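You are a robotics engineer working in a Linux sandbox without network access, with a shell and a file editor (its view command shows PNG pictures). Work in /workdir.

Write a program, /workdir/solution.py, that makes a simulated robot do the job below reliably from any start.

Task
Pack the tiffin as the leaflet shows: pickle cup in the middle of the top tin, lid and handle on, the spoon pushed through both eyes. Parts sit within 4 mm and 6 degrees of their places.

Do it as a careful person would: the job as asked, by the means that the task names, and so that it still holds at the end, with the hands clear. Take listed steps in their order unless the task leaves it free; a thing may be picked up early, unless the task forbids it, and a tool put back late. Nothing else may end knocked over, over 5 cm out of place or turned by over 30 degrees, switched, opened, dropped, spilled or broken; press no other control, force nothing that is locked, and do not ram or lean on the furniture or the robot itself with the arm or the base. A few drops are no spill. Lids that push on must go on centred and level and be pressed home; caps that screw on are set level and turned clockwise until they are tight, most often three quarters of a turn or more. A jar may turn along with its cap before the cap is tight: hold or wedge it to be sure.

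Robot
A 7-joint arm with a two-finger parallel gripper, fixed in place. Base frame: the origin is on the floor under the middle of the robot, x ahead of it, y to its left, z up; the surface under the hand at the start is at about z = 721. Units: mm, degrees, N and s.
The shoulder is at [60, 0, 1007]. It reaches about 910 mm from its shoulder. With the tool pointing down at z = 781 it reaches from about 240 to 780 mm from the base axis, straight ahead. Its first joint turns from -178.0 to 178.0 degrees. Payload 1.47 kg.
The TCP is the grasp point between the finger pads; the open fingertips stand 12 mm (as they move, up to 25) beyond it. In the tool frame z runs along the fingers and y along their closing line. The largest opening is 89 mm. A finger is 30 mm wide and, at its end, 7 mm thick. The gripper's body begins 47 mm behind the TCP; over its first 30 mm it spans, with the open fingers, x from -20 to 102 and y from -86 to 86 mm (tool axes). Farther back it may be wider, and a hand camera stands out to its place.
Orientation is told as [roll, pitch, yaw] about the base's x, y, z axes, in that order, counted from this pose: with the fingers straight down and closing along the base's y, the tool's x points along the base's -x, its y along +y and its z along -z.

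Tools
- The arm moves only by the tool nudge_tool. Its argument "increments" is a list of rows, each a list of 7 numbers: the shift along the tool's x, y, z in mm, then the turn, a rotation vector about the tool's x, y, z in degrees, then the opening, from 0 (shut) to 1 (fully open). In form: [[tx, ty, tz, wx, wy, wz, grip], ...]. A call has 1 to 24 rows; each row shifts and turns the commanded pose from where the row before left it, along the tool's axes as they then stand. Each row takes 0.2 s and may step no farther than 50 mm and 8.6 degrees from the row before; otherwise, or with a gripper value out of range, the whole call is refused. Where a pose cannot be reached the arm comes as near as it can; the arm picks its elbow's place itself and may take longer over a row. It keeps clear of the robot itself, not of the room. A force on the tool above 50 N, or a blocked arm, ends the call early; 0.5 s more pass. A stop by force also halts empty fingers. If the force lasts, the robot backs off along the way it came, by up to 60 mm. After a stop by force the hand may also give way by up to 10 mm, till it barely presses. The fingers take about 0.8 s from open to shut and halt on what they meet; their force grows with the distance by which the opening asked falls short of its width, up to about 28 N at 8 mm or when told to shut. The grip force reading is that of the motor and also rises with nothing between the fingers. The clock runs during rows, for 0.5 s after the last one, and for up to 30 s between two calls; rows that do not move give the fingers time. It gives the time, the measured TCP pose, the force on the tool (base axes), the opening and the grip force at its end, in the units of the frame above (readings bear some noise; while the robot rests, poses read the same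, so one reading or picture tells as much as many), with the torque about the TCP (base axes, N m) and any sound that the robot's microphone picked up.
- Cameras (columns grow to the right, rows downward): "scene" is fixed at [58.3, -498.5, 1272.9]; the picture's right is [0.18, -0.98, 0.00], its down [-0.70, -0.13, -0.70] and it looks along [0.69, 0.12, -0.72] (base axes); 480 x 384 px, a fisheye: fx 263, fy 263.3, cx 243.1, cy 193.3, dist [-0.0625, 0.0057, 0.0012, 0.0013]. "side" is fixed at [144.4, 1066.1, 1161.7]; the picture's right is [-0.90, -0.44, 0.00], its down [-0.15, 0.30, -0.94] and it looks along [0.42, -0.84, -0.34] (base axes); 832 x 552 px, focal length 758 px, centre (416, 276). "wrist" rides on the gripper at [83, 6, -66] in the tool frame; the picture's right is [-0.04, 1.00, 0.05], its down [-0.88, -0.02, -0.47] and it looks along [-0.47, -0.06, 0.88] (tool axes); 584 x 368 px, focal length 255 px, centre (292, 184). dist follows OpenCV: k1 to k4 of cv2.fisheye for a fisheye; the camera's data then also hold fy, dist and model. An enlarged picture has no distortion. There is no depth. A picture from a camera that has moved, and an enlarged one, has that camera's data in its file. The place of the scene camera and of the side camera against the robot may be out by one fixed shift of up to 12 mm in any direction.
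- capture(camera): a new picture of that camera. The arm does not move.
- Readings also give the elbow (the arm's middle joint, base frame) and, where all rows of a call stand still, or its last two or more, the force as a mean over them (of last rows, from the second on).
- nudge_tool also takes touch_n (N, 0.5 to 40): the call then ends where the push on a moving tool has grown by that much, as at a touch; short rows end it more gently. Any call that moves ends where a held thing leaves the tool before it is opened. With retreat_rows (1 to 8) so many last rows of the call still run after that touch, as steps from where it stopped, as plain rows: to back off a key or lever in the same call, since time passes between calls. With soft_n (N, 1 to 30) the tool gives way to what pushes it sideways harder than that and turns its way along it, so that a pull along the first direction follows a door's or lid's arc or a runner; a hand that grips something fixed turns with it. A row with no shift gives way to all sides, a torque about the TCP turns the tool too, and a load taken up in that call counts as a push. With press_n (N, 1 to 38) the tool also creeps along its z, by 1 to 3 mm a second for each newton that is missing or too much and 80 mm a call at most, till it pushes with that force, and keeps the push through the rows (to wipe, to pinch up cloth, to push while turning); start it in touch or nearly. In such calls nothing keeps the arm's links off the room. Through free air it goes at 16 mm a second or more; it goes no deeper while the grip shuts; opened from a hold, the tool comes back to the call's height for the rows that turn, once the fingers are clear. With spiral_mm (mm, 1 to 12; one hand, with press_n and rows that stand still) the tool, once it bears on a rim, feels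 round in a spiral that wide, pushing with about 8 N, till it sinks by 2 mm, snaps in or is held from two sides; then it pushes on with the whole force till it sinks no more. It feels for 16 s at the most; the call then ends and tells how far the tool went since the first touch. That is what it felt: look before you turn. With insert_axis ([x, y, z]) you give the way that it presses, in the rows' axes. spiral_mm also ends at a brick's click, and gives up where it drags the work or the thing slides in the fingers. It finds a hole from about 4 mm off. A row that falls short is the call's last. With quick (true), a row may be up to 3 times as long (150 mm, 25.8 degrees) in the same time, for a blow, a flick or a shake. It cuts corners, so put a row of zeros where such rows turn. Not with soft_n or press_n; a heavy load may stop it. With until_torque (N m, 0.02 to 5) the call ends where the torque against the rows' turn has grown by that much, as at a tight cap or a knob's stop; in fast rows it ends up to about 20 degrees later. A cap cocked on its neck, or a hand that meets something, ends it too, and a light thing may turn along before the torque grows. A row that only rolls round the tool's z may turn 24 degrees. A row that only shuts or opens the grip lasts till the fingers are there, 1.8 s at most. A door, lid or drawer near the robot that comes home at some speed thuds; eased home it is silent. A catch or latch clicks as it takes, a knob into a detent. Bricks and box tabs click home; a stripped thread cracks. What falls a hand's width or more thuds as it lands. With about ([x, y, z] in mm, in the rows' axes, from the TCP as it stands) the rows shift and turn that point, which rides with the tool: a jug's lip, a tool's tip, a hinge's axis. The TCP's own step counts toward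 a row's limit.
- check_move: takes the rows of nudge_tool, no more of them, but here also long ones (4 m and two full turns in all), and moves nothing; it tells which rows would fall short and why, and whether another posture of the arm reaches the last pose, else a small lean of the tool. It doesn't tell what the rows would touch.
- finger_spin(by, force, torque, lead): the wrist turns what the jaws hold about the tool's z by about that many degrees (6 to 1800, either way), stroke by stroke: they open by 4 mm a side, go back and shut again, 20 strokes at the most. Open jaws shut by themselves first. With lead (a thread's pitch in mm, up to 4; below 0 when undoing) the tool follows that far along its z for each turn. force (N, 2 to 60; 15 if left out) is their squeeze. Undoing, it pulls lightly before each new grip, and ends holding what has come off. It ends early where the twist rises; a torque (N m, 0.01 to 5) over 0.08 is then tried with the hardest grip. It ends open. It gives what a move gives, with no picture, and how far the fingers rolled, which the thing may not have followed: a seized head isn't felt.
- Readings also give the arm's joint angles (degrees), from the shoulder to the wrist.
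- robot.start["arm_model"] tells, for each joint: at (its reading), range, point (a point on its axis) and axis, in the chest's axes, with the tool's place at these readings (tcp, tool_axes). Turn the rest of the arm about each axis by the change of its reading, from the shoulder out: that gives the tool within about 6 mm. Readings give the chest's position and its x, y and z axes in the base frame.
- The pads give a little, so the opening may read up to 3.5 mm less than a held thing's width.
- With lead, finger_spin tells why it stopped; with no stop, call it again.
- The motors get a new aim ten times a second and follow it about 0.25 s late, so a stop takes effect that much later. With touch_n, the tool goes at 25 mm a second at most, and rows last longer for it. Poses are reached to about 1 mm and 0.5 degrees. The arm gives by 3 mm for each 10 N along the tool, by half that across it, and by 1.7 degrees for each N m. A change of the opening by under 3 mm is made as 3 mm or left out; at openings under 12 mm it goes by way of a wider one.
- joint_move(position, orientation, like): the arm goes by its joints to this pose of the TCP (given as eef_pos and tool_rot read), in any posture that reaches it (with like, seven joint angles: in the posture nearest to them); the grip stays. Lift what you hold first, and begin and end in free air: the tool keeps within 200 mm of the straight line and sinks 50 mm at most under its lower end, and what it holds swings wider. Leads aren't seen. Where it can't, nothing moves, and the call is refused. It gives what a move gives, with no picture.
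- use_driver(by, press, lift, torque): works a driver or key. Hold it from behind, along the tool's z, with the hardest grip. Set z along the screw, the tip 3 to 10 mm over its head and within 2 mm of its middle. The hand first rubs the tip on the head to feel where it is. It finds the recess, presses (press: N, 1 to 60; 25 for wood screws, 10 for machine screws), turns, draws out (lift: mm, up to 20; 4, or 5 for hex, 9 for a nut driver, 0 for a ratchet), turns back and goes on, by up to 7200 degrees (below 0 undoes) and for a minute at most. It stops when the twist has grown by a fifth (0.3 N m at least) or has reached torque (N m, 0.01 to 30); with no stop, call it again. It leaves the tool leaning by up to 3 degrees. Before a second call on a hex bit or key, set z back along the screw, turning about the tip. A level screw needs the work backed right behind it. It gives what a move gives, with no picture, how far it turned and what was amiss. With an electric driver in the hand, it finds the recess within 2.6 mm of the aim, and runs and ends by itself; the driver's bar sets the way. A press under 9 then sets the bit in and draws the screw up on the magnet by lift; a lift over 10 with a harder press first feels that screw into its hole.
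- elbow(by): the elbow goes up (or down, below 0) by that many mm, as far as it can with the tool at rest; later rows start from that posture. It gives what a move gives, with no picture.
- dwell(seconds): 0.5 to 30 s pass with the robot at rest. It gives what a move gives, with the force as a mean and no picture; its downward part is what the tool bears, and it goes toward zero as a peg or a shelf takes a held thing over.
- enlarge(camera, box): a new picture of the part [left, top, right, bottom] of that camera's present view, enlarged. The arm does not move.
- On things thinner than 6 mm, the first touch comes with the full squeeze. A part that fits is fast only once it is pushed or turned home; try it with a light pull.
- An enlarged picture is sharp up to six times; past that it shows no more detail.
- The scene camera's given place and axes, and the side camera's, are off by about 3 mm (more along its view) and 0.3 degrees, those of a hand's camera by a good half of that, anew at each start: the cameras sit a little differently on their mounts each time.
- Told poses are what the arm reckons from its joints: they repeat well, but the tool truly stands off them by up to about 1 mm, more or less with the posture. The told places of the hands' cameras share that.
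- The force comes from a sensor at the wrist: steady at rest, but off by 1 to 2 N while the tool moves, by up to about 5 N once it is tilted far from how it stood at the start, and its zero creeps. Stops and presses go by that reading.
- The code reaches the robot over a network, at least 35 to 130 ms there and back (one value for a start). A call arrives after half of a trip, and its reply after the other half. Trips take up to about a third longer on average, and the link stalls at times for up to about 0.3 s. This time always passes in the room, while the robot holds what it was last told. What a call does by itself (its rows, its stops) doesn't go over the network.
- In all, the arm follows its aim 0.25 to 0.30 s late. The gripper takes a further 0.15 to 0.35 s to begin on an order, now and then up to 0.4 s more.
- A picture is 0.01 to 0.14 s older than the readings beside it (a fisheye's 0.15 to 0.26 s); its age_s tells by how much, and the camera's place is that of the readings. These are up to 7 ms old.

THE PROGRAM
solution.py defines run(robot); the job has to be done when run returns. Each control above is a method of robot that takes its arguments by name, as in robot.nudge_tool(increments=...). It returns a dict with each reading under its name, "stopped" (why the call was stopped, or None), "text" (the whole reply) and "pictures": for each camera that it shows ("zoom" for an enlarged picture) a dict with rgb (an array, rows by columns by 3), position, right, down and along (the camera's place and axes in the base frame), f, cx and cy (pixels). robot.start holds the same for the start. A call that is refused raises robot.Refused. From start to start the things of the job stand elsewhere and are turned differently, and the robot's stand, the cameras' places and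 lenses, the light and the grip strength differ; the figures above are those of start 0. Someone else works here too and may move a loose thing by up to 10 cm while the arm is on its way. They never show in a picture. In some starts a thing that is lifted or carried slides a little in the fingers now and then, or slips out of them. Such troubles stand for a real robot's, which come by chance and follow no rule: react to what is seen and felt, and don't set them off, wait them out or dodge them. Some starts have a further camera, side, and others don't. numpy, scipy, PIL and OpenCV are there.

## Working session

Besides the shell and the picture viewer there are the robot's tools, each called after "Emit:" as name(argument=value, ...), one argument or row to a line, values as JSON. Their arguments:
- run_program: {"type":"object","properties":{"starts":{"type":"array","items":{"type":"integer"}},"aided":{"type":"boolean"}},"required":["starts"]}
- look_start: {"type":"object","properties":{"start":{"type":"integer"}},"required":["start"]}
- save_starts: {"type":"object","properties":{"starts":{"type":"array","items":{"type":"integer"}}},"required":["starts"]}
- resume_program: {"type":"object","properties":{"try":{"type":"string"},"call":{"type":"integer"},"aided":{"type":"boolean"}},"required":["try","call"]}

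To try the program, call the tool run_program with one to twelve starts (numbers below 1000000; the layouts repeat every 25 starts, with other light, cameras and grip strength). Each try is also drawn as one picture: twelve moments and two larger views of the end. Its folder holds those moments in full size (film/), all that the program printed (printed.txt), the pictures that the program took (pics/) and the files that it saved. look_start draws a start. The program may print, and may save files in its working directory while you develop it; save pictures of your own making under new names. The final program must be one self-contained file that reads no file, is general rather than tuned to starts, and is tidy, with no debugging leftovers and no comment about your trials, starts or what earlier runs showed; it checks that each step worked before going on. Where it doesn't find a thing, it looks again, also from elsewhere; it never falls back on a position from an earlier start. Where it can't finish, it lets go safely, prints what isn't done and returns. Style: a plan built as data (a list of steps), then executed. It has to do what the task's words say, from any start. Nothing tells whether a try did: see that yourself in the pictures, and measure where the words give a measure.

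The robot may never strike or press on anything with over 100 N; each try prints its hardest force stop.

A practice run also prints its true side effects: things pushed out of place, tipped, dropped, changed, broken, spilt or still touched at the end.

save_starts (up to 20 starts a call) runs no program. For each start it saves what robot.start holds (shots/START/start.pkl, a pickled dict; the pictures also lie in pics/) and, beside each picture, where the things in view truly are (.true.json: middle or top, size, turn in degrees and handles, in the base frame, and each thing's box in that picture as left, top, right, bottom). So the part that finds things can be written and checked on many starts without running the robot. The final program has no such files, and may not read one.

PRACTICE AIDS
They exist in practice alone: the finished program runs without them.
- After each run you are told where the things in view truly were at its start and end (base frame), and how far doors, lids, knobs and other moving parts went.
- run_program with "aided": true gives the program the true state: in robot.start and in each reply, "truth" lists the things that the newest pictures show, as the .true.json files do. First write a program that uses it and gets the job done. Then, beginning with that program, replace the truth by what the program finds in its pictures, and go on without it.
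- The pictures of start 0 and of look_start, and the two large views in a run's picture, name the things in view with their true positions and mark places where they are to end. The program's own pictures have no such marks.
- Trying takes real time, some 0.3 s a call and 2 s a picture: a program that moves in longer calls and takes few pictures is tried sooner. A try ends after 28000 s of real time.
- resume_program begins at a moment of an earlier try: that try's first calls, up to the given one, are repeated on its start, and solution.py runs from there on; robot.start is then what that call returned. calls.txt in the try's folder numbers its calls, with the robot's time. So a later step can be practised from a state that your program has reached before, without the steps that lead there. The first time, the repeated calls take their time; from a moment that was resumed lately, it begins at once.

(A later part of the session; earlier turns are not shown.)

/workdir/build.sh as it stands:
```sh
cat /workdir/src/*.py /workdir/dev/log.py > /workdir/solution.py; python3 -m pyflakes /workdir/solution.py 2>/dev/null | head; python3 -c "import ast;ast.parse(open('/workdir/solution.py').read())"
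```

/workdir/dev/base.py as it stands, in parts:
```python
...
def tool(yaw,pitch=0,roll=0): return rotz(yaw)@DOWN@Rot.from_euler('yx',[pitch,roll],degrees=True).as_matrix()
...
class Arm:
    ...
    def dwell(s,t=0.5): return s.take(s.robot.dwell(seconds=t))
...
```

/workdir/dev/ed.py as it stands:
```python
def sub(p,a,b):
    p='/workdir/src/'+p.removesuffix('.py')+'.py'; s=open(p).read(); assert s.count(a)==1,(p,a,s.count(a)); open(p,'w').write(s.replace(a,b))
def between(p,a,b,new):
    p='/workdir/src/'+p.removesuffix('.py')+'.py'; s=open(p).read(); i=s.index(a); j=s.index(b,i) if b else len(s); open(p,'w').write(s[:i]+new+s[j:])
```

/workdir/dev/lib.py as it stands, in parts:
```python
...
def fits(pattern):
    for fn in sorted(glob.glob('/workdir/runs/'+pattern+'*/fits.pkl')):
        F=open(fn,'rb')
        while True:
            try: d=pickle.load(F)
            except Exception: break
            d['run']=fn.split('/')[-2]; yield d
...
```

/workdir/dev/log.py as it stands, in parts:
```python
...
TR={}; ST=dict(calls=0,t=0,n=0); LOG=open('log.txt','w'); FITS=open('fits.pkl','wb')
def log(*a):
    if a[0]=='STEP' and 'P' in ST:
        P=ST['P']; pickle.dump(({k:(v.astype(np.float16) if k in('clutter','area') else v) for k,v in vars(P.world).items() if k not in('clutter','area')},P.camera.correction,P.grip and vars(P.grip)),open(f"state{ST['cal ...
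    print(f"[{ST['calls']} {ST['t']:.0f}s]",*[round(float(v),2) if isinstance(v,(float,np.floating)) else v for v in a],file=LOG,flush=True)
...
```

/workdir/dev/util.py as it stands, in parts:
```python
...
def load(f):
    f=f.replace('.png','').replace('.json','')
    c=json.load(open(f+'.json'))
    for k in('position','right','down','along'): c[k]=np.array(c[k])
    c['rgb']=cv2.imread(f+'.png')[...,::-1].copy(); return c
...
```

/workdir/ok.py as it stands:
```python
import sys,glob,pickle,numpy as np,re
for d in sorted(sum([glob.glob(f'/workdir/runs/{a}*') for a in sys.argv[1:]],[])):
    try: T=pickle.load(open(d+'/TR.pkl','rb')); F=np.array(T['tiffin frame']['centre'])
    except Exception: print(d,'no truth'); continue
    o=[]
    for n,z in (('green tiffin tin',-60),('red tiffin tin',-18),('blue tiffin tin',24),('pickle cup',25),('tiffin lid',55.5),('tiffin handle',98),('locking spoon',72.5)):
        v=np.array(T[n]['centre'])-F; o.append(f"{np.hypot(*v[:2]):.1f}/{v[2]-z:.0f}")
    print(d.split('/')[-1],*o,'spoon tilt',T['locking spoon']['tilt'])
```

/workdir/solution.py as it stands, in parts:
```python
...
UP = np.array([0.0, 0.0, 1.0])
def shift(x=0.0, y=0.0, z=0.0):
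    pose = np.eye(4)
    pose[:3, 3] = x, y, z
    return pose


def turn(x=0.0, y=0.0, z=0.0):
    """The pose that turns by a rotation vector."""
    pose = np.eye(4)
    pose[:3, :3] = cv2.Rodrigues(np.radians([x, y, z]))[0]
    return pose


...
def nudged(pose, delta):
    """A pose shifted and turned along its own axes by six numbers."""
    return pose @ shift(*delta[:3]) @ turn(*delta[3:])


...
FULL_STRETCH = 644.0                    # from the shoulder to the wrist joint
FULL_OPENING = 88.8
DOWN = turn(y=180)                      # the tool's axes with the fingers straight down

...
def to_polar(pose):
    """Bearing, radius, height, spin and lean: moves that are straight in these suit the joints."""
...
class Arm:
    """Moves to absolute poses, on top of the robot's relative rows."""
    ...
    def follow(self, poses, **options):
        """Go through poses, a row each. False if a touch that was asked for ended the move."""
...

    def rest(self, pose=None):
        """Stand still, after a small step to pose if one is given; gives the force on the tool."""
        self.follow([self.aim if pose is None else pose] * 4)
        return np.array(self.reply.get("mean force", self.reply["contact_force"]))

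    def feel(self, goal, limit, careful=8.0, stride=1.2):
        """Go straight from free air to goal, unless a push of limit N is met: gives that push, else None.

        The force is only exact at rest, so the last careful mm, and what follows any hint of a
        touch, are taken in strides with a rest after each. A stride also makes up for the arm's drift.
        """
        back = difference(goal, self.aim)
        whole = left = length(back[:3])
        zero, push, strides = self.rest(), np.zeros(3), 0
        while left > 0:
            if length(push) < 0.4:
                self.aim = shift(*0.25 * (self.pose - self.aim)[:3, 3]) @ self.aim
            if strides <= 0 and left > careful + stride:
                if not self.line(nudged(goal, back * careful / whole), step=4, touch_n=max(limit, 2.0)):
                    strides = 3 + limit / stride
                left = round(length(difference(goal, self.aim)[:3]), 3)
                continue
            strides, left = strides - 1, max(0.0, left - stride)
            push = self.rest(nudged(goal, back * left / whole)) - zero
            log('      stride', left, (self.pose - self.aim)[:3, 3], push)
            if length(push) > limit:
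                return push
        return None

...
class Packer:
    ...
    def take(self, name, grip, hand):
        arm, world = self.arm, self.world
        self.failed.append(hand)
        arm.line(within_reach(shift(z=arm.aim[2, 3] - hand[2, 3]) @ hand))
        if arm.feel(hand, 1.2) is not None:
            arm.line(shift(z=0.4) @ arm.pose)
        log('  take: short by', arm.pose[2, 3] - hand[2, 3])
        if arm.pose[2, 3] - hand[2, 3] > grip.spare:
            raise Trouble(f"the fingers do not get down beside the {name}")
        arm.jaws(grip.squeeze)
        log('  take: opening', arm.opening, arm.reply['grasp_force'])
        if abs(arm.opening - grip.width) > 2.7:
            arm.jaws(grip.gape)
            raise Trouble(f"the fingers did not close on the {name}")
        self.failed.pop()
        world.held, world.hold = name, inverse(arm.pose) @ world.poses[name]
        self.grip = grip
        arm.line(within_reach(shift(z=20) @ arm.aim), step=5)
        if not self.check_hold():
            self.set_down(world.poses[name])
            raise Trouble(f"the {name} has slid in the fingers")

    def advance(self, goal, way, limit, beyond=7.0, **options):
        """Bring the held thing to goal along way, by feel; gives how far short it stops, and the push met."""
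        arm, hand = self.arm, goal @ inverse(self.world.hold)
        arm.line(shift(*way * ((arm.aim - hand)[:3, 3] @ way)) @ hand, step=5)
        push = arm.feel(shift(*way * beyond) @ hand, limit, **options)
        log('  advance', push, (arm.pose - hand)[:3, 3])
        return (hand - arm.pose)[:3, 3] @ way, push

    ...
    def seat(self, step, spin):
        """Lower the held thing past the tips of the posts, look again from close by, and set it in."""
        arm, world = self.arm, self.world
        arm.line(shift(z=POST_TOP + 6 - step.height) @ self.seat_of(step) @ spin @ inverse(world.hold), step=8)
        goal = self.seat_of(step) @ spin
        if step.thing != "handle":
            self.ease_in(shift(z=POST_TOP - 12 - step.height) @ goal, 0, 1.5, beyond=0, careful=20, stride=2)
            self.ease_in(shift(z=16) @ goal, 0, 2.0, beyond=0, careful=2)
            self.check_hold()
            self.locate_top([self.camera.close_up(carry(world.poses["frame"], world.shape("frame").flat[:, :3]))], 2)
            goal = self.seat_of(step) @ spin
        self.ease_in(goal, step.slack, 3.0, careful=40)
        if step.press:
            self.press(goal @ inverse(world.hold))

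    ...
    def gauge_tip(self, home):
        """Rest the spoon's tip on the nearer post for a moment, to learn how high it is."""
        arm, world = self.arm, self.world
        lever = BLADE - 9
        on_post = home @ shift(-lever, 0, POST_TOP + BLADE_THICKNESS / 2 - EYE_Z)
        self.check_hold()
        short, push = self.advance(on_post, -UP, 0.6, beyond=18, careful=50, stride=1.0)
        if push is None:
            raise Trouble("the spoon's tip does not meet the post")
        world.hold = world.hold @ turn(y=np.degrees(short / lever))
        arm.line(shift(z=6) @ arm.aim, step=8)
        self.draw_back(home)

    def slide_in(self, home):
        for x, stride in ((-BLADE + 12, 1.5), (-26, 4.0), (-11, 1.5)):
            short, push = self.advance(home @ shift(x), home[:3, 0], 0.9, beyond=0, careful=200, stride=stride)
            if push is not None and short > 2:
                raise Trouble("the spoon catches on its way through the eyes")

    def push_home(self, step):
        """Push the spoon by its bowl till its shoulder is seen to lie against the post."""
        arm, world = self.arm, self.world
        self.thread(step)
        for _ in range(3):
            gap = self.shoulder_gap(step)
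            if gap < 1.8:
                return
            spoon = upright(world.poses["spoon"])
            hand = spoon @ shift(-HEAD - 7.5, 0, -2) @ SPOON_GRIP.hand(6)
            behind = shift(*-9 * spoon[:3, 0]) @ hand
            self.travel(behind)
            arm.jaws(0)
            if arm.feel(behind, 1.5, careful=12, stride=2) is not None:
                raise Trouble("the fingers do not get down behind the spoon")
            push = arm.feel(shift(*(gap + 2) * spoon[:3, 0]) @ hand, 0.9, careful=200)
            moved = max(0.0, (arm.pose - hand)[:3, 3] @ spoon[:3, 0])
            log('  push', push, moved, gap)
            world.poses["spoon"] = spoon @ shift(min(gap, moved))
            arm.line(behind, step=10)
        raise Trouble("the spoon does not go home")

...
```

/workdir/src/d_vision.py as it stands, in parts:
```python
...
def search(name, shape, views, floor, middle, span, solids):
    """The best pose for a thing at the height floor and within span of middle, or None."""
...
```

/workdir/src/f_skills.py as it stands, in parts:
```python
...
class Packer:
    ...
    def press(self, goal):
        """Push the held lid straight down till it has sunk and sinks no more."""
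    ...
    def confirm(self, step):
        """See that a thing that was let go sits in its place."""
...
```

```bash
cd /workdir && python3 ok.py 031; ./lg 031_start21 "spoon through" zzz "convey|thread \[|opening|posts" | cut -c1-125 | head -40; ./lg 031_start21 "handle over" "spoon off" "convey|opening" | tail -5
```

```text
031_start15 1.4/0 2.2/0 1.0/0 0.0/0 1.0/-0 1.4/0 20.1/0 spoon tilt 0
031_start17 1.4/0 2.0/0 1.4/0 1.4/0 1.4/-0 1.0/0 20.2/0 spoon tilt 0
031_start20 1.4/0 2.2/0 3.6/0 2.8/0 3.6/-0 0.0/0 20.0/-0 spoon tilt 0
031_start21 1.0/0 1.4/0 2.0/0 1.4/0 2.0/-0 1.0/0 168.3/-160 spoon tilt 1
031_start22 1.4/0 1.4/0 2.2/0 2.8/0 2.2/-0 0.0/0 20.0/0 spoon tilt 0
031_start37 1.0/0 2.0/0 2.8/0 1.4/0 2.8/-0 1.4/0 20.4/0 spoon tilt 0
[645 812s] STEP spoon through both eyes
[657 825s] track frame 0.83 [0.46 0.06 0.29 0. 0. 0.15] err [-0.1 0.3 0.5] 0.3 tilt 0 f51.jpg
[657 825s] pick spoon cost 4.09 (-7, 0, 0) [ 48.68 570.92 742.65 -11.32 0.92 -4.61] 475.95
[670 834s] track spoon 0.98 [ 0.14 -1.8 -0.25 0.07 -0.37 -0.46] err [0.1 0.4 2.6] -0.5 tilt 1 f52.jpg
[676 849s] track spoon 1.0 [-0.14 -0.02 -0. -0. 0. 0.02] err [0.1 0.2 2.6] -0.4 tilt 1 f53.jpg
[686 862s] take: short by 0.65
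[688 866s] TROUBLE stopped in row 5: the held thing left the tool; the commanded pose is now the measured one
[688 866s] STEP spoon through both eyes
[689 867s] LOST spoon 0.0 [443.52 435.73 741.9 ]
[701 877s] SOUGHT spoon [440.82 436.14 723.12] err [0.1 0. 3.1] -0.1 tilt 1
[711 889s] track frame 0.82 [-0.03 0.04 -0.01 0. 0. -0.09] err [-0.1 0.2 0.6] 0.3 tilt 0 f54.jpg
[711 889s] pick spoon cost 4.11 (-7, 0, 0) [ 48.71 570.54 742.92 -11.15 0.89 -4.64] 475.45
[724 899s] track spoon 0.99 [-0.04 -0.29 -0.85 0.13 -0.28 0.07] err [ 0.3 -0.1 2.3] -0.1 tilt 1 f55.jpg
[730 913s] track spoon 1.0 [-0.13 -0.24 0. -0. -0. -0. ] err [ 0.5 -0.4 2.3] -0.1 tilt 1 f56.jpg
[741 928s] take: short by 0.88
[745 931s] hold2 spoon 0.97 [ 0.03 -0.11 -0. 0. 0. 0.19] err [ 0.5 -0.4 2.1] 0.1 tilt 1 f57.jpg
[749 942s] hold2 spoon 0.78 [-0.45 -0.08 0. -0. -0. -0.01] err [ 0.3 -0.4 0.6] 0.1 tilt 1 f58.jpg
[753 948s] advance [ 0.14 -0.3 0.61] [-0.71 -0.59 20.11]
[766 967s] advance [-0.81 -1.98 0.53] [ -0.69 -12.36 -0.28]
[767 969s] TROUBLE the spoon catches on its way through the eyes
[767 969s] STEP spoon through both eyes
[768 970s] put aside spoon 36.7 [441.25 436.25 722.85] 4
[772 981s] hold2 spoon 0.92 [ 1.18 0.14 0. 0. -0. 0. ] err [ 0.1 -0.2 2.8] -0.0 tilt 6 f59.jpg
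[787 1004s] advance [-0.02 0.1 4.47] [0.28 0.16 5.76]
[801 1019s] track frame 0.83 [-0.04 -0.11 0.17 0. 0. 0. ] err [0. 0.2 0.8] 0.3 tilt 0 f60.jpg
[801 1019s] pick spoon cost 4.09 (-7, 0, 0) [ 48.68 570.92 742.65 -11.32 0.92 -4.61] 475.95
[814 1029s] track spoon 1.0 [ 0.21 -0.37 -0.67 0.17 -0.32 -0.17] err [-0.1 0.1 2.2] -0.2 tilt 1 f61.jpg
[820 1043s] track spoon 0.99 [-0.22 -0.16 0. -0. 0. -0.01] err [-0. -0.1 2.2] -0.2 tilt 1 f62.jpg
[830 1056s] take: short by 1.08
[834 1060s] hold2 spoon 1.0 [-0.51 0.06 0. -0. 0. 0.83] err [ 0. -0. 1.6] -0.3 tilt 1 f63.jpg
[838 1071s] hold2 spoon 0.73 [ 1.83 -0.67 0. 0. -0. 0.05] err [0.6 1.8 6.4] 0.3 tilt 4 f64.jpg
[849 1087s] advance [-0.3 0.2 0.57] [-0.25 -0.49 13.41]
[863 1107s] advance [-0.22 -1.31 -0.13] [ -0.6 -11.26 -0.06]
[864 1108s] TROUBLE the spoon catches on its way through the eyes
[864 1108s] STEP spoon through both eyes
[865 1110s] put aside spoon 35.44 [441.25 436.25 722.85] 2
[869 1121s] hold2 spoon 0.93 [ 3.8 0.49 0. 0. 0. -0.01] err [2.3 4.1 2.9] -0.0 tilt 2 f65.jpg
[886 1146s] advance [-0.28 -0.14 2.17] [-0.06 0.65 2.2 ]
[900 1162s] track frame 0.85 [-0.07 0.02 -0.31 0. 0. -0.07] err [-0. 0.1 0.5] 0.2 tilt 0 f66.jpg
[900 1162s] pick spoon cost 4.09 (-7, 0, 0) [ 48.68 570.92 742.65 -11.32 0.92 -4.61] 475.95
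[544 683s] track frame 1.0 [-0.6 -0.28 0. 0. 0. 0. ] err [ 0.3 -0.4 0.3] 0.2 tilt 0 f47.jpg
[569 717s] advance [-0.54 -0.08 3.79] [ 0.72 -0.09 -0.06]
[581 728s] posts frame 0.87 [ 0.14 0.36 -0.07 0. 0. -0.03] err [-0.1 -0.2 0.2] 0.2 tilt 0 
[581 728s] confirm handle 0.84 [ 0.15 -0.91 -0.04 1.2 ] err [-0.2 -0.1 0.2] 0.2 tilt 0 f48.jpg
[581 728s] STEP spoon off its rest
```

```bash
cd /workdir && d=runs/031_start21; grep -E "^\[(74[5-9]|75[0-3]|83[4-9]|84[0-9]) " $d/log.txt | cut -c1-110 | sed 's/  */ /g'; ./lg 031_start21 "spoon through" zzz "convey|opening|posts|track|pick|STEP|TROU|put aside|take" | cut -c1-125 | tail -32
```

```text
[745 931s] hold2 spoon 0.97 [ 0.03 -0.11 -0. 0. 0. 0.19] err [ 0.5 -0.4 2.1] 0.1 tilt 1 f57.jpg
[745 931s] thread [3, -1]
[745 931s] convey [ 0. 215.78 387. ] [ 74. 94. 97. 97. 97. 97. 97. 168. 169.]
[747 942s] joints [17.9, -3.9, -7.1, 126.8, 6.6, 55.5, -78.8]
[749 942s] hold2 spoon 0.78 [-0.45 -0.08 0. -0. -0. -0.01] err [ 0.3 -0.4 0.6] 0.1 tilt 1 f58.jpg
[752 947s] stride 39.25 [-1.01 -0.69 -0.24] [0.22 0.11 0.4 ]
[753 948s] stride 38.25 [-0.71 -0.59 -0.14] [ 0.14 -0.3 0.61]
[753 948s] advance [ 0.14 -0.3 0.61] [-0.71 -0.59 20.11]
[834 1060s] hold2 spoon 1.0 [-0.51 0.06 0. -0. 0. 0.83] err [ 0. -0. 1.6] -0.3 tilt 1 f63.jpg
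[834 1060s] thread [2, -1]
[834 1060s] convey [ 0. 215.85 387.27] [ 63. 93. 96. 96. 96. 96. 96. 168. 170.]
[836 1071s] joints [12.4, -3.9, -1.5, 126.7, 6.5, 55.3, -79.1]
[838 1071s] hold2 spoon 0.73 [ 1.83 -0.67 0. 0. -0. 0.05] err [0.6 1.8 6.4] 0.3 tilt 4 f64.jpg
[841 1076s] stride 39.25 [-0.05 -0.89 -0.44] [-0.11 0.06 -0.08]
[842 1077s] stride 38.25 [-0.15 -0.79 -0.64] [ 0.26 -0.03 0.09]
[843 1079s] stride 37.25 [-0.05 -1.09 -0.64] [-0.02 -0.15 0.37]
[844 1080s] stride 36.25 [-0.85 -0.69 -0.54] [-0.28 -0.04 0.34]
[845 1082s] stride 35.25 [-0.85 -0.69 0.36] [-0.32 0. 0.41]
[846 1083s] stride 34.25 [-0.85 -0.59 0.06] [-0.07 0.04 0.47]
[847 1084s] stride 33.25 [-0.85 -0.59 0.26] [-0.41 0.28 0.16]
[848 1086s] stride 32.25 [-0.35 -0.29 0.16] [-0.15 0.29 0.17]
[849 1087s] stride 31.25 [-0.25 -0.49 0.16] [-0.3 0.2 0.57]
[849 1087s] advance [-0.3 0.2 0.57] [-0.25 -0.49 13.41]
[982 1283s] hold2 spoon 0.9 [ 0.03 0.18 -0. 0. 0. 0.04] err [ 0.5 -0.9 0.9] 0.2 tilt 7 f71.jpg
[996 1305s] advance [-0.29 -0.69 2.99] [ 0.35 -0.43 5.51]
[1044 1362s] hold2 spoon 0.99 [-0.08 0.11 0. 0. 0. -0.13] err [0.6 0.8 2.7] -0.1 tilt 1 f75.jpg
[1044 1362s] thread [2, -1]
[1048 1374s] hold2 spoon 0.73 [ 1.16 -0.3 0. -0. -0. -0.07] err [0.3 2.4 8.1] -0.1 tilt 4 f76.jpg
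[1057 1387s] advance [0.1 0.47 0.38] [-0.22 0.09 15.23]
[1072 1408s] advance [-0.91 -4.06 0.76] [ -0.55 -10.68 0.02]
[1078 1422s] hold2 spoon 0.94 [5.08 0.15 0. 0. 0. 0.06] err [2.7 5.6 2.2] -0.4 tilt 2 f77.jpg
[1094 1446s] advance [-0.29 -0.09 3.53] [1.45 0.29 4. ]
[1141 1502s] hold2 spoon 0.99 [ 0.01 1.26 0. 0. -0. -0.25] err [-0.4 -0.7 2.2] -0.2 tilt 1 f81.jpg
[1141 1502s] thread [3, -1]
[1145 1514s] hold2 spoon 0.81 [-0.02 -0.07 0. 0. 0. 0.21] err [ 0.4 -0.5 1.1] 0.4 tilt 0 f82.jpg
[1154 1527s] advance [-0.54 0.25 0.53] [-0.25 0.29 16.13]
[1162 1538s] advance [-0.07 -0.68 -0.63] [ -1.26 -19.18 0.16]
[1168 1552s] hold2 spoon 0.87 [-0.46 0.15 0. -0. -0. 0.06] err [-0.6 -0.5 -0.1] 0.1 tilt 6 f83.jpg
[1183 1575s] advance [-0.15 -0.09 3.1 ] [0.17 0.37 4.69]
[1187 1583s] UNWIND [-4.7, 17.3, 58.5, 105.9, -16.6, 52.9, -0.4]
[1233 1637s] hold2 spoon 0.96 [-0.32 -0.02 0. -0. -0. 0.16] err [-0.3 0.1 1.4] 0.2 tilt 1 f87.jpg
[1233 1637s] thread [3, -1]
[1237 1648s] hold2 spoon 0.8 [-0.06 -0.04 0. 0. -0. 0.05] err [-0.4 -0.1 0.6] 0.2 tilt 1 f88.jpg
[1241 1654s] advance [ 0.58 -0.43 0.11] [-0.53 -0.59 19.47]
[1275 1701s] advance [-0.38 0.07 1.83] [ -2.96 -45.24 0.16]
[1281 1717s] hold2 spoon 0.88 [ 0.07 -0.11 -0. 0. 0. 0.12] err [ 0.2 -0.5 0.4] 0.3 tilt 9 f89.jpg
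[1295 1738s] advance [ 0. -0.14 2.78] [ 0.32 -0.21 6.44]
[1342 1794s] hold2 spoon 0.97 [ 0.16 0.15 -0. 0. -0. -0.03] err [ 0.5 -0.3 1.8] 0.0 tilt 1 f93.jpg
[1342 1794s] thread [2, -1]
[1346 1805s] hold2 spoon 0.76 [-0.01 -0.57 0. -0. 0. -0.06] err [ 0.5 -0. 0.1] 0.1 tilt 0 f94.jpg
[1350 1811s] advance [ 0.26 -0.11 0.83] [-1.34 0.34 20.36]
[1385 1860s] advance [0.17 0.13 1.05] [ -1.93 -40.18 0.39]
[1391 1875s] hold2 spoon 0.87 [-0.18 0.18 0. -0. 0. -0.02] err [-0.5 -0.8 1. ] -0.1 tilt 9 f95.jpg
[1405 1896s] advance [-0.56 -0.2 4.21] [0.48 0.24 6.65]
[1409 1905s] END cpu 90.84
```

```bash
cd /workdir && cat > noise.py <<'E'
import re,glob,sys,numpy as np
np.set_printoptions(precision=2,suppress=True)
for d in sorted(sum((glob.glob(f'runs/{p}*') for p in sys.argv[1:]),[])):
    try: L=open(d+'/log.txt').read().split('\n')
    except: continue
    seqs=[];cur=[]
    for l in L:
        m=re.search(r'stride [-\d.]+ \[.*\] \[(.*)\]',l)
        if m: cur.append([float(x) for x in m.group(1).split()])
        elif cur: seqs.append(np.array(cur[:-2])); cur=[]
    seqs=[s for s in seqs if len(s)>5]
    if not seqs: continue
    lag=lambda k: 1.48*np.median(abs(np.vstack([s[k:]-s[:-k] for s in seqs])))/2**.5
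    print(d[5:],len(seqs),' '.join(f'{lag(k):.2f}' for k in (1,2,4)),'abs',f'{1.48*np.median(abs(np.vstack(seqs)))/2**.5:.2f}',end=' | ')
E
python3 noise.py 020 021 022 025 030 031; tail -3 runs/031_start21/calls.txt | cut -c1-200
```

```text
020_start0 17 0.05 0.06 0.07 abs 0.07 | 020_start1 16 0.04 0.05 0.06 abs 0.06 | 020_start2 17 0.04 0.05 0.06 abs 0.06 | 020_start3 16 0.07 0.09 0.10 abs 0.09 | 021_start5 15 0.08 0.12 0.14 abs 0.13 | 021_start6 16 0.04 0.06 0.07 abs 0.05 | 021_start7 4 0.07 0.08 0.07 abs 0.09 | 021_start8 10 0.13 0.15 0.18 abs 0.14 | 022_start4 7 0.04 0.06 0.08 abs 0.08 | 025_start10 17 0.04 0.05 0.06 abs 0.06 | 025_start11 18 0.05 0.07 0.08 abs 0.09 | 025_start12 1 0.04 0.06 0.06 abs 0.05 | 025_start13 17 0.08 0.10 0.13 abs 0.09 | 025_start14 17 0.14 0.18 0.19 abs 0.18 | 025_start7 10 0.06 0.08 0.08 abs 0.07 | 030_start16 17 0.05 0.05 0.06 abs 0.06 | 030_start17 16 0.04 0.06 0.06 abs 0.07 | 030_start18 17 0.06 0.08 0.08 abs 0.10 | 030_start19 17 0.12 0.15 0.16 abs 0.16 | 031_start15 17 0.06 0.07 0.07 abs 0.09 | 031_start17 17 0.04 0.06 0.07 abs 0.06 | 031_start20 18 0.04 0.06 0.07 abs 0.07 | 031_start21 29 0.17 0.18 0.19 abs 0.20 | 031_start22 17 0.09 0.10 0.12 abs 0.10 | 031_start37 18 0.05 0.06 0.07 abs 0.08 | 1407 1898.7 s nudge_tool
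1408 1900.1 s nudge_tool
1409 1904.8 s nudge_tool
```

```bash
cd /workdir && cat > dev/r9.py <<'E'
def _run(robot):
    arm=Arm(robot); arm.grip=0.0
    arm.rest(); log(arm.reply['text'])
    for k in range(26):
        f=arm.rest(shift(z=-1)@arm.aim); log('d',k,arm.pose[2,3],f,np.array(arm.reply['contact_force']),np.array(arm.reply['moment'])*100)
    for k in range(6):
        f=arm.rest(shift(z=1)@arm.aim); log('u',k,arm.pose[2,3],f,np.array(arm.reply['contact_force']),np.array(arm.reply['moment'])*100)
    for s in (1,3,8):
        F=np.array([robot.dwell(seconds=s)['mean force'] for k in range(8)]); log('dwell',s,F.std(0,ddof=1))
E
cat src/*.py dev/log.py dev/r9.py > solution.py
```

```text
(no output)
```

Emit:
resume_program(
  try="031_start21",
  call=753,
)

```text
start 21: the program ran to its end; ended at 1103 s after 57 calls; force stops 0; side effects: tiffin spoon is still touched; picture: runs/032_start21/film.png
truly, at the start (base frame, mm): tiffin frame middle [509.0, 307.0, 805.0], turned -94.0 degrees; green tiffin tin middle [379.0, 511.0, 741.0], turned -18.0 degrees; red tiffin tin middle [425.0, 125.0, 741.0], turned 8.0 degrees; blue tiffin tin middle [537.0, 436.0, 741.0], turned -7.0 degrees; pickle cup middle [511.0, 565.0, 730.0], turned -34.0 degrees; tiffin lid middle [311.0, 134.0, 730.0], turned 72.0 degrees; tiffin handle middle [410.0, 286.0, 746.0], turned -95.0 degrees; locking spoon middle [335.0, 317.0, 735.0], turned -101.0 degrees; stirring spoon middle [353.0, 631.0, 783.0], turned -80.0 degrees; stirring spoon middle [346.0, 674.0, 783.0], turned -80.0 degrees; spoon rest middle [326.0, 305.0, 726.0], turned -86.0 degrees; carrier handle middle [335.0, 727.0, 794.0], turned 10.0 degrees; spoon block middle [343.0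, 682.0, 735.0], turned -80.0 degrees; spacer sleeve middle [434.0, 715.0, 734.0], turned 10.0 degrees; green pot lid middle [492.0, 640.0, 730.0], turned 0.0 degrees
truly, at the end (base frame, mm): tiffin frame middle [509.0, 307.0, 805.0], turned -94.0 degrees; green tiffin tin middle [509.0, 308.0, 745.0], turned 27.0 degrees; red tiffin tin middle [510.0, 308.0, 787.0], turned 76.0 degrees; blue tiffin tin middle [509.0, 309.0, 829.0], turned 21.0 degrees; pickle cup middle [510.0, 308.0, 830.0], turned -8.0 degrees; tiffin lid middle [509.0, 309.0, 860.0], turned 137.0 degrees; tiffin handle middle [510.0, 307.0, 903.0], turned -94.0 degrees; locking spoon middle [500.0, 169.0, 895.0], turned -94.0 degrees; spoon rest middle [326.0, 305.0, 726.0], turned -86.0 degrees; leaflet middle [773.0, 359.0, 850.0], turned -91.0 degrees
```

```bash
cd /workdir && sh build.sh; d=$(ls -d runs/* | tail -1); sed 's/  */ /g; s/^\[[0-9]* [0-9]*s\]//' $d/log.txt | cut -c1-120
```

```text
 time: 949.8
eef_pos: [496.1, 127.7, 936.8]
tool_rot: [0.2, 6.2, -94.0]
contact_force: [0.2, -0.1, -0.1]
mean force: [0.11, -0.18, -0.09]
moment: [-0.01, -0.02, 0.02]
opening: 14.8
grasp_force: 27.5
joint angles: [19.3, -2.4, -5.4, 125.5, 6.8, 55.0, -75.9]
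elbow: [99.1, 9.0, 1301.9]
joints allow a turn about the tool's z of: [250.0, -100.0]
chest position: [0.0, 0.0, 1006.9]
chest axes: [[1.0, 0.0, 0.0], [0.0, 1.0, 0.0], [0.0, 0.0, 1.0]]
 d 0 935.4 [ 0.21 0.08 -0.25] [ 0.3 0.2 -0.2] [-4. 1. 3.]
 d 1 934.5 [ 0.07 0.19 -0.38] [ 0. 0.2 -0.4] [-5. -3. 2.]
 d 2 934.5 [ 0.05 0.18 -0.4 ] [ 0.1 0.2 -0.3] [-5. -2. 2.]
 d 3 933.5 [ 0.12 0.22 -0.45] [ 0.4 0.3 -0.5] [-5. 2. 3.]
 d 4 932.5 [-0.22 0.18 -0.49] [-0.2 0.2 -0.2] [-5. -6. 2.]
 d 5 931.3 [-0.21 0.16 -0.27] [-0.2 -0.1 -0.2] [-1. -6. 2.]
 d 6 930.1 [-0.18 0.06 -0.34] [-0.2 -0.1 -0.4] [ 0. -7. 2.]
 d 7 928.9 [-0.05 0.12 -0.19] [-0.2 0. -0.1] [-1. -7. 2.]
 d 8 928.0 [-0.3 0.24 -0.57] [-0.2 0.5 -0.5] [-8. -7. 2.]
 d 9 927.0 [ 0.14 -0.04 -0.36] [ 0.3 0.1 -0.5] [-2. 0. 3.]
 d 10 925.9 [ 0.39 0.12 -0.22] [ 0.3 0. -0.4] [-1. 1. 3.]
 d 11 924.6 [ 0.03 0.1 -0.25] [ 0. 0.2 -0.3] [-5. -3. 2.]
 d 12 923.6 [ 0.36 0.25 -0.22] [0.4 0.2 0. ] [-4. 3. 3.]
 d 13 922.4 [ 0.33 0.43 -0.19] [ 0.2 0.5 -0.2] [-9. 0. 3.]
 d 14 921.6 [ 0.34 0.56 -0.27] [ 0.3 0.7 -0.2] [-12. 0. 2.]
 d 15 920.6 [-0.03 0.5 -0.4 ] [ 0.1 0.6 -0.3] [-11. -2. 2.]
 d 16 920.6 [-0.08 0.49 -0.48] [ 0. 0.5 -0.7] [-9. -3. 2.]
 d 17 919.0 [ 0.31 0.23 -0.54] [ 0.3 0.3 -0.4] [-5. 2. 3.]
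 d 18 918.0 [ 0.05 0.2 -0.55] [ 0. 0.3 -0.8] [-5. -4. 2.]
 d 19 916.9 [ 0.35 0.42 -0.62] [ 0.2 0.6 -0.6] [-9. 0. 3.]
 d 20 916.5 [0.11 0.23 0.23] [0.2 0. 0.9] [ 9. -3. 2.]
 d 21 915.6 [0. 0.01 1.23] [ 0.1 -0.1 1. ] [17. -2. 3.]
 d 22 914.0 [0.01 0.19 1.22] [-0.1 0.3 1.4] [11. -6. 2.]
 d 23 913.5 [-0.09 0.14 1.35] [0.1 0.3 1.3] [13. -3. 2.]
 d 24 912.5 [-0.08 0.14 1.34] [0. 0.3 1.2] [11. -5. 1.]
 d 25 911.5 [-0.09 0.1 1.4 ] [-0.2 0.3 1.4] [11. -7. 1.]
 u 0 911.8 [0.04 0.38 0.77] [0.2 0.5 0.6] [ 3. -2. 2.]
 u 1 912.7 [-0.23 0.13 -0.31] [-0.4 0.2 -0.2] [-5. -9. 2.]
 u 2 913.5 [-0.12 0.07 -0.59] [ 0.1 0.2 -0.6] [-3. -2. 1.]
 u 3 914.5 [ 0.04 0.01 -0.48] [-0.1 0. -0.3] [-1. -5. 1.]
 u 4 915.4 [ 0.13 0.24 -0.4 ] [ 0.1 0.4 -0.4] [-7. -2. 2.]
 u 5 917.2 [ 0.1 0.24 -0.47] [ 0.1 0.2 -0.2] [-5. -1. 2.]
 dwell 1 [0.02 0.02 0.01]
 dwell 3 [0.03 0.03 0.03]
 dwell 8 [0.04 0.05 0.04]
 END cpu 0.18
```

```bash
cd /workdir/dev && cat > e1.py <<'E'
from ed import *
between('b_arm','    def rest(','    def feel(','''    def rest(self, pose=None, fine=False):
        """Stand still, after a small step to pose if one is given; gives the force on the tool.

        With fine it gives the torque on the wrist sensor instead, over the lever of the TCP: that
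        tells of any push that bends the hand aside, and the arm's moves do not upset it.
        """
        self.follow([self.aim if pose is None else pose] * 4)
        reply = self.reply
        if fine:
            return np.divide(reply["moment"], SENSOR_BACK / 1000) + np.cross(self.pose[:3, 2], reply["contact_force"])
        return np.array(reply.get("mean force", reply["contact_force"]))

''')
sub('b_arm','careful=8.0, stride=1.2):','careful=8.0, stride=1.2, fine=False):')
sub('b_arm','= self.rest(), np.zeros(3), 0','= self.rest(fine=fine), np.zeros(3), 0')
sub('b_arm','self.rest(nudged(goal, back * left / whole)) - zero','self.rest(nudged(goal, back * left / whole), fine) - zero')
sub('b_arm','FULL_OPENING = 88.8\n','SENSOR_BACK = 155.0                     # the force sensor, behind the TCP\nFULL_OPENING = 88.8\n')
sub('f_skills','arm.feel(hand, 1.2)','arm.feel(hand, 1.6)')
sub('g_spoon','-UP, 0.6, beyond=18, careful=50, stride=1.0)','-UP, 0.45, beyond=18, careful=50, stride=1.0, fine=True)')
sub('g_spoon','''self.advance(home @ shift(x), home[:3, 0], 0.9, beyond=0, careful=200, stride=stride)''','''self.advance(home @ shift(x), home[:3, 0], 0.9, 0, careful=200, stride=stride, fine=True)''')
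sub('g_spoon','@ hand, 0.9, careful=200)','@ hand, 1.0, careful=200, fine=True)')
sub('g_spoon','arm.feel(behind, 1.5,','arm.feel(behind, 1.8,')
sub('f_skills','@ goal, 0, 1.5,','@ goal, 0, 1.7,')
E
python3 e1.py && cd .. && sh build.sh && python3 -c "import ast;ast.parse(open('/workdir/solution.py').read())" && echo built; ./lg 031_start20 green pickle "convey|opening|posts|track [grb]|pick|short" | cut -c1-135
```

```text
built
[96 101s] STEP green tin into the frame
[121 139s] hold2 green tin 0.78 [-0.25 1.49 -0.3 0. -0. -0. ] err [ 0.6 -0.5 0.7] 0.0 tilt 1 f04.jpg
[124 147s] hold2 green tin 0.81 [-0.17 -0.2 -0.26 0. 0. 0. ] err [ 0.6 -0.4 0.7] -0.0 tilt 0 f05.jpg
[127 147s] track frame 0.94 [0.39 0.29 0. 0. 0. 0.29] err [ 0.8 -0.3 0.6] -0.1 tilt 0 f06.jpg
[147 182s] hold2 green tin 0.84 [-0.08 -0.17 -0.26 0. 0. 0. ] err [ 1.2 -0.5 0.3] -0.0 tilt 0 f07.jpg
[148 182s] top frame 0.77 [-0.15 -0.15 0. ] err [ 0.6 -0.5 0.6] -0.1 tilt 0 f08.jpg
[165 207s] advance [-0.21 -0.05 3.4 ] [ 0.19 -0.1 -0.98]
[178 221s] confirm green tin 0.93 [ 0.12 -0.68 -0.09 0.45] err [ 1.2 -0.3 0.3] -0.0 tilt 0 f09.jpg
[178 221s] STEP red tin onto the green one
[203 259s] hold2 red tin 0.96 [ 0.45 0.58 0.29 -0. -0. -0. ] err [0.1 0.3 0.9] 0.0 tilt 0 f12.jpg
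[206 267s] hold2 red tin 0.96 [ 0.13 -0.12 -0.49 0. -0. 0. ] err [ 1.3 -0.9 0.9] 0.0 tilt 1 f13.jpg
[209 267s] track frame 0.9 [-0.28 -0.13 0. 0. 0. 0.54] err [ 1. -0.9 0.4] 0.2 tilt 0 f14.jpg
[229 299s] hold2 red tin 0.96 [-0.39 -0.03 -0.26 0. 0. 0. ] err [ 1.2 -0.7 1.2] -0.0 tilt 0 f15.jpg
[230 299s] top frame 0.98 [-0.57 0.06 0. ] err [ 0.4 -0.8 0.4] 0.2 tilt 0 f16.jpg
[247 324s] advance [-0.05 -0.57 4.36] [-0.04 -0.2 -0.17]
[260 338s] confirm red tin 0.95 [-0.36 0.19 0.26 0.08] err [1.3 0.1 0.7] -0.0 tilt 0 f17.jpg
[260 338s] STEP blue tin onto the red one
[285 377s] hold2 blue tin 0.85 [-0.29 0.3 -1.11 0. -0. -0. ] err [0.3 0.6 0.4] -0.0 tilt 0 f20.jpg
[288 386s] hold2 blue tin 0.8 [-0. -0.26 -0.12 -0. 0. 0. ] err [-0.2 -0.8 0.5] 0.0 tilt 0 f21.jpg
[291 386s] track frame 0.9 [0.02 0.24 0. 0. 0. 0.14] err [ 1. -0.6 0.4] -0.2 tilt 0 f22.jpg
[309 414s] hold2 blue tin 0.81 [-0.14 0.03 -0.39 -0. 0. 0. ] err [-0.4 -1.4 -0.1] 0.0 tilt 0 f23.jpg
[310 414s] top frame 0.9 [-0.45 0.03 0. ] err [ 0.6 -0.6 0.4] -0.2 tilt 0 f24.jpg
[328 441s] advance [-0.48 -0.06 5.09] [ 0.13 0.06 -1.39]
[341 454s] confirm blue tin 0.93 [-0.02 -1.66 0.3 0.42] err [ 1.2 -0.5 0.6] -0.0 tilt 0 f25.jpg
```

```bash
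cd /workdir && cat > offs.py <<'E'
import pickle,glob,sys,numpy as np
for d in sorted(sum((glob.glob(f'runs/{p}*') for p in sys.argv[1:]),[])):
    T=pickle.load(open(d+'/TR.pkl','rb')); fr=np.array(T['tiffin frame']['centre'][:2]); u=fr-[60,0]; u/=np.linalg.norm(u); R=np.array([u,[-u[1],u[0]]])
    f=open(d+'/fits.pkl','rb'); out=[]
    while 1:
        try: r=pickle.load(f)
        except EOFError: break
        if r['tag']=='confirm' and r['name']!='spoon':
            a=R@(r['truth']['centre'][:2]-fr); b=R@(T[r['truth']['name']]['centre'][:2]-fr)
            out.append(f"{r['name'][0]} {a[0]:.0f},{a[1]:.0f}>{b[0]:.0f},{b[1]:.0f}")
    print(d[5:],' '.join(out).replace('-0','0'))
E
python3 offs.py 031 030_start16 030_start18 030_start19; grep -E "press|confirm lid" runs/031_start20/log.txt | cut -c1-120 | sed 's/  */ /g' | tr '\n' ';'
```

```text
030_start16 g 0,0>1,-1 r 0,0>1,1 b 0,1>1,1 c -1,1>1,1 l 1,1>1,1 h 0,0>0,0
030_start18 g 2,-1>1,-1 r 2,0>3,0 b 1,0>1,0 c 1,1>1,2 l 2,1>2,1 h 0,0>0,0
030_start19 g -1,-1>1,-1 r 0,0>1,0 b 0,0>1,0 c -1,1>1,0 l 1,0>1,0 h 0,0>0,0
031_start15 g 1,-1>1,0 r 0,0>2,1 b 1,1>1,1 c 0,0>0,0 l 1,1>1,1 h 0,-1>0,-1
031_start17 g 0,-1>1,-1 r 1,0>2,-1 b 0,1>1,1 c 0,0>1,1 l 1,1>1,1 h 0,-1>0,-1
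031_start20 g 0,0>1,0 r -1,-1>2,0 b 1,0>4,0 c 1,1>3,0 l 4,0>4,0 h 0,0>0,0
031_start21 g 0,0>1,1 r 0,1>1,0 b 0,1>1,2 c 0,0>1,0 l 1,2>1,2 h 1,-1>1,-1
031_start22 g -1,1>1,0 r 0,0>1,0 b -1,1>2,1 c 0,0>3,0 l 2,1>2,1 h 0,0>0,0
031_start37 g -1,1>1,1 r 0,1>2,1 b 1,-1>3,0 c 0,0>1,0 l 3,0>3,0 h 0,-1>0,-1
[422 572s] STEP lid on, pressed home;[490 672s] press 0.16 0.93;[491 673s] press 1.29 0.13;[492 674s] press 3.47 0.13;[493 676s] press 4.94 0.13;[494 678s] press 7.73 0.13;[495 679s] press 9.26 0.03;[496 680s] press 12.05 0.03;[497 682s] press 13.61 -0.27;[498 683s] press 15.27 -0.57;[499 685s] press 15.69 -1.57;[500 686s] press 15.91 -2.57;[501 688s] press 16.44 -3.37;[502 689s] press 17.74 -3.47;[503 691s] press 20.54 -3.57;[504 692s] press 22.03 -3.67;[517 705s] confirm lid 0.84 [-0.3 -3.16 0.04 0.28] err [ 1. -0.8 1.2] -0.0 tilt 0 f41.jpg;
```

```bash
cd /workdir && cat > dev/r9.py <<'E'
def _run(robot):
    arm=Arm(robot); arm.grip=0.0
    zero=arm.rest(); p0=arm.pose; R=turn(z=-to_polar(p0)[0])[:3,:3]; log(to_polar(p0))
    for k in range(16):
        f=arm.rest(shift(z=-1.5)@arm.aim)-zero; log('d',k,R@(arm.pose-p0)[:3,3],R@f,to_polar(arm.pose)[4:])
        if k%3==0: robot.capture(camera='scene'); log(TR['blue tiffin tin']['centre'],TR['tiffin lid']['centre'])
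E
cat src/*.py dev/log.py dev/r9.py > solution.py
```

```text
(no output)
```

Emit:
resume_program(
  try="031_start20",
  call=488,
  aided=true,
)

```text
start 20: the program ran to its end; ended at 670 s after 1 calls; force stops 0; side effects: tiffin lid is still touched; picture: runs/033_start20/film.png
truly, at the start (base frame, mm): tiffin frame middle [542.0, 365.0, 806.0], turned 128.0 degrees; green tiffin tin middle [546.0, 183.0, 742.0], turned -157.0 degrees; red tiffin tin middle [511.0, 552.0, 742.0], turned 50.0 degrees; blue tiffin tin middle [334.0, 548.0, 742.0], turned 0.0 degrees; pickle cup middle [262.0, 427.0, 731.0], turned -53.0 degrees; tiffin lid middle [334.0, 188.0, 731.0], turned 89.0 degrees; tiffin handle middle [403.0, 338.0, 747.0], turned -75.0 degrees; locking spoon middle [313.0, 373.0, 723.0], turned -89.0 degrees; stirring spoon middle [314.0, 696.0, 784.0], turned -64.0 degrees; stirring spoon middle [294.0, 736.0, 784.0], turned -64.0 degrees; carrier handle middle [270.0, 784.0, 794.0], turned 26.0 degrees; spoon rest middle [316.0, 356.0, 727.0], turned -52.0 degrees; spoon block middle [290.0, 743.0, 736.0], turned -64.0 degrees
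truly, at the end (base frame, mm): tiffin frame middle [542.0, 365.0, 806.0], turned 128.0 degrees; green tiffin tin middle [542.0, 365.0, 746.0], turned -68.0 degrees; red tiffin tin middle [543.0, 365.0, 788.0], turned -72.0 degrees; blue tiffin tin middle [543.0, 366.0, 830.0], turned 46.0 degrees; pickle cup middle [542.0, 366.0, 831.0], turned -100.0 degrees; tiffin lid middle [543.0, 366.0, 863.0], turned 24.0 degrees; tiffin handle middle [403.0, 338.0, 747.0], turned -75.0 degrees; locking spoon middle [313.0, 373.0, 723.0], turned -89.0 degrees; leaflet middle [767.0, 354.0, 850.0], turned -90.0 degrees; spoon rest middle [316.0, 356.0, 727.0], turned -52.0 degrees; green pot lid middle [453.0, 692.0, 731.0], turned 37.0 degrees; white pot lid middle [539.0, 706.0, 731.0], turned -8.0 degrees; stirring spoon middle [314.0, 696.0, 784.0], turned -64.0 degrees; spacer sleeve middle [379.0, 736.0, 735.0], turned 25.0 degrees; white sugar pot middle [556.0, 790.0, 753.0], turned 25.0 degrees
CRASH
```

```bash
cd /workdir && sh build.sh; d=$(ls -d runs/* | tail -1); sed 's/  */ /g; s/^\[[0-9]* [0-9]*s\]//' $d/log.txt | cut -c1-120
```

```text
 CRASH Traceback (most recent call last):
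 File "solution.py", line 1761, in run
 try: _run(Spy(robot))
 ~~~~^^^^^^^^^^^^
 File "solution.py", line 1767, in _run
 zero=arm.rest(); p0=arm.pose; R=turn(z=-to_polar(p0)[0])[:3,:3]; log(to_polar(p0))
 ~~~^^^^^^^^^^^^^^
 File "solution.py", line 1719, in log
 if a[0]=='STEP' and 'P' in ST:
 ^^^^^^^^^^^^
ValueError: The truth value of an array with more than one element is ambiguous. Use a.any() or a.all()

 END cpu 0.01
```

```bash
cd /workdir && cat > dev/r9.py <<'E'
def _run(robot):
    arm=Arm(robot); arm.grip=0.0
    zero=arm.rest(); p0=arm.pose; R=turn(z=-to_polar(p0)[0])[:3,:3]; log('p',to_polar(p0))
    for k in range(16):
        f=arm.rest(shift(*0.7*(p0-arm.pose)[:2,3],-1.5)@arm.aim)-zero; log('d',k,R@(arm.pose-p0)[:3,3],(R@(arm.aim-p0)[:3,3])[:2],R@f,to_polar(arm.pose)[4:])
        if k%5==0: robot.capture(camera='scene'); log('t',TR['blue tiffin tin']['centre'],TR['tiffin lid']['centre'])
E
cat src/*.py dev/log.py dev/r9.py > solution.py
```

```text
(no output)
```

Emit:
resume_program(
  try="031_start20",
  call=488,
  aided=true,
)

```text
start 20: the program ran to its end; ended at 694 s after 21 calls; force stops 0; side effects: tiffin lid is still touched; picture: runs/034_start20/film.png
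truly, at the start (base frame, mm): tiffin frame middle [542.0, 365.0, 806.0], turned 128.0 degrees; green tiffin tin middle [546.0, 183.0, 742.0], turned -157.0 degrees; red tiffin tin middle [511.0, 552.0, 742.0], turned 50.0 degrees; blue tiffin tin middle [334.0, 548.0, 742.0], turned 0.0 degrees; pickle cup middle [262.0, 427.0, 731.0], turned -53.0 degrees; tiffin lid middle [334.0, 188.0, 731.0], turned 89.0 degrees; tiffin handle middle [403.0, 338.0, 747.0], turned -75.0 degrees; locking spoon middle [313.0, 373.0, 723.0], turned -89.0 degrees; stirring spoon middle [314.0, 696.0, 784.0], turned -64.0 degrees; stirring spoon middle [294.0, 736.0, 784.0], turned -64.0 degrees; carrier handle middle [270.0, 784.0, 794.0], turned 26.0 degrees; spoon rest middle [316.0, 356.0, 727.0], turned -52.0 degrees; spoon block middle [290.0, 743.0, 736.0], turned -64.0 degrees
truly, at the end (base frame, mm): tiffin frame middle [542.0, 365.0, 806.0], turned 128.0 degrees; green tiffin tin middle [542.0, 365.0, 746.0], turned -69.0 degrees; red tiffin tin middle [543.0, 366.0, 788.0], turned -72.0 degrees; blue tiffin tin middle [544.0, 366.0, 830.0], turned 46.0 degrees; tiffin lid middle [544.0, 366.0, 861.0], turned 24.0 degrees; tiffin handle middle [403.0, 338.0, 747.0], turned -75.0 degrees; locking spoon middle [313.0, 373.0, 723.0], turned -89.0 degrees; leaflet middle [767.0, 354.0, 850.0], turned -90.0 degrees; spoon rest middle [316.0, 356.0, 727.0], turned -52.0 degrees; green pot lid middle [453.0, 692.0, 731.0], turned 37.0 degrees; white pot lid middle [539.0, 706.0, 731.0], turned -8.0 degrees; stirring spoon middle [314.0, 696.0, 784.0], turned -64.0 degrees; spacer sleeve middle [379.0, 736.0, 735.0], turned 25.0 degrees; white sugar pot middle [556.0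, 790.0, 753.0], turned 25.0 degrees
```

```bash
cd /workdir && sh build.sh; d=$(ls -d runs/* | tail -1); sed 's/  */ /g; s/^\[[0-9]* [0-9]*s\]//' $d/log.txt | cut -c1-120
```

```text
 p [ 36.86 606.58 888.7 69.46 3.93 1.47]
 d 0 [-0.16 0.12 -1.3 ] [0. 0.] [0.86 0.02 0.16] [4. 1.29]
 t [543.0, 366.0, 830.0] [543.0, 365.0, 862.0]
 d 1 [ 0.12 0.16 -2.3 ] [ 0.11 -0.08] [-0.86 0.08 1.31] [3.97 1.39]
 d 2 [ 0.04 0.22 -2.3 ] [ 0.03 -0.2 ] [-0.42 0.02 3.44] [3.97 1.39]
 d 3 [ 0.12 0.16 -2.3 ] [ 0. -0.35] [-0.98 0.04 4.94] [3.97 1.39]
 d 4 [ 0.26 0.18 -2.3 ] [-0.08 -0.46] [-2.33 0.03 7.73] [3.97 1.39]
 d 5 [ 0.34 0.12 -2.4 ] [-0.27 -0.59] [-3.22 0.04 9.25] [4. 1.29]
 t [543.0, 366.0, 830.0] [543.0, 366.0, 861.0]
 d 6 [ 0.56 0.08 -2.4 ] [-0.5 -0.67] [-4.21 0.53 11.72] [4.07 1.1 ]
 d 7 [ 0.7 0.1 -2.4] [-0.9 -0.73] [-3.78 0.14 12.71] [3.98 1.07]
 d 8 [ 0.66 -0.12 -2.4 ] [-1.39 -0.8 ] [-2.93 1.1 14.7 ] [4.08 0.8 ]
 d 9 [ 0.72 -0.04 -2.7 ] [-1.85 -0.71] [-3.33 0.18 15.76] [3.99 0.76]
 d 10 [ 0.68 -0.26 -3. ] [-2.35 -0.69] [-1.55 0.15 16.39] [4.02 0.67]
 t [544.0, 366.0, 830.0] [544.0, 366.0, 861.0]
 d 11 [ 0.68 -0.26 -4.1 ] [-2.83 -0.5 ] [-1.8 0.13 17.1 ] [4.02 0.67]
 d 12 [ 0.9 -0.3 -5.2] [-3.3 -0.32] [-0.36 0.21 17.71] [4. 0.45]
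 d 13 [ 0.98 -0.36 -5.7 ] [-3.93 -0.11] [-0.46 0.22 17.98] [4. 0.45]
 d 14 [ 0.9 -0.3 -5.7] [-4.62 0.14] [ 0.43 -0.47 19.5 ] [3.94 0.32]
 d 15 [ 0.76 -0.32 -5.8 ] [-5.25 0.35] [ 0.98 -0.67 21.57] [3.79 0.15]
 t [544.0, 366.0, 830.0] [544.0, 366.0, 861.0]
 END cpu 0.12
```

```bash
cd /workdir/dev && cat > e1.py <<'E'
from ed import *
between('f_skills','    def press(','    def confirm(','''    def press(self, goal):
        """Push the held lid down till it has sunk and sinks no more, without dragging the tins aside."""
        arm = self.arm
        zero, push, heights = arm.rest(), np.zeros(3), [arm.pose[2, 3]] * 3
        for _ in range(30):
            aside = 0.3 * push[:2] + 0.4 * (goal - arm.pose)[:2, 3]
            push = arm.rest(shift(*np.clip(aside, -1, 1), -1.5) @ arm.aim) - zero
            heights.append(arm.pose[2, 3])
            log('    press', push, (arm.pose - goal)[:3, 3])
            sunk = heights[-1] < max(heights[0] - 2.2, goal[2, 3] + 0.8)
            if push[2] > 38 or push[2] > 18 and sunk and heights[-4] - heights[-1] < 0.4:
                break

''')
E
python3 e1.py && cd .. && sh build.sh
```

```text
(no output)
```

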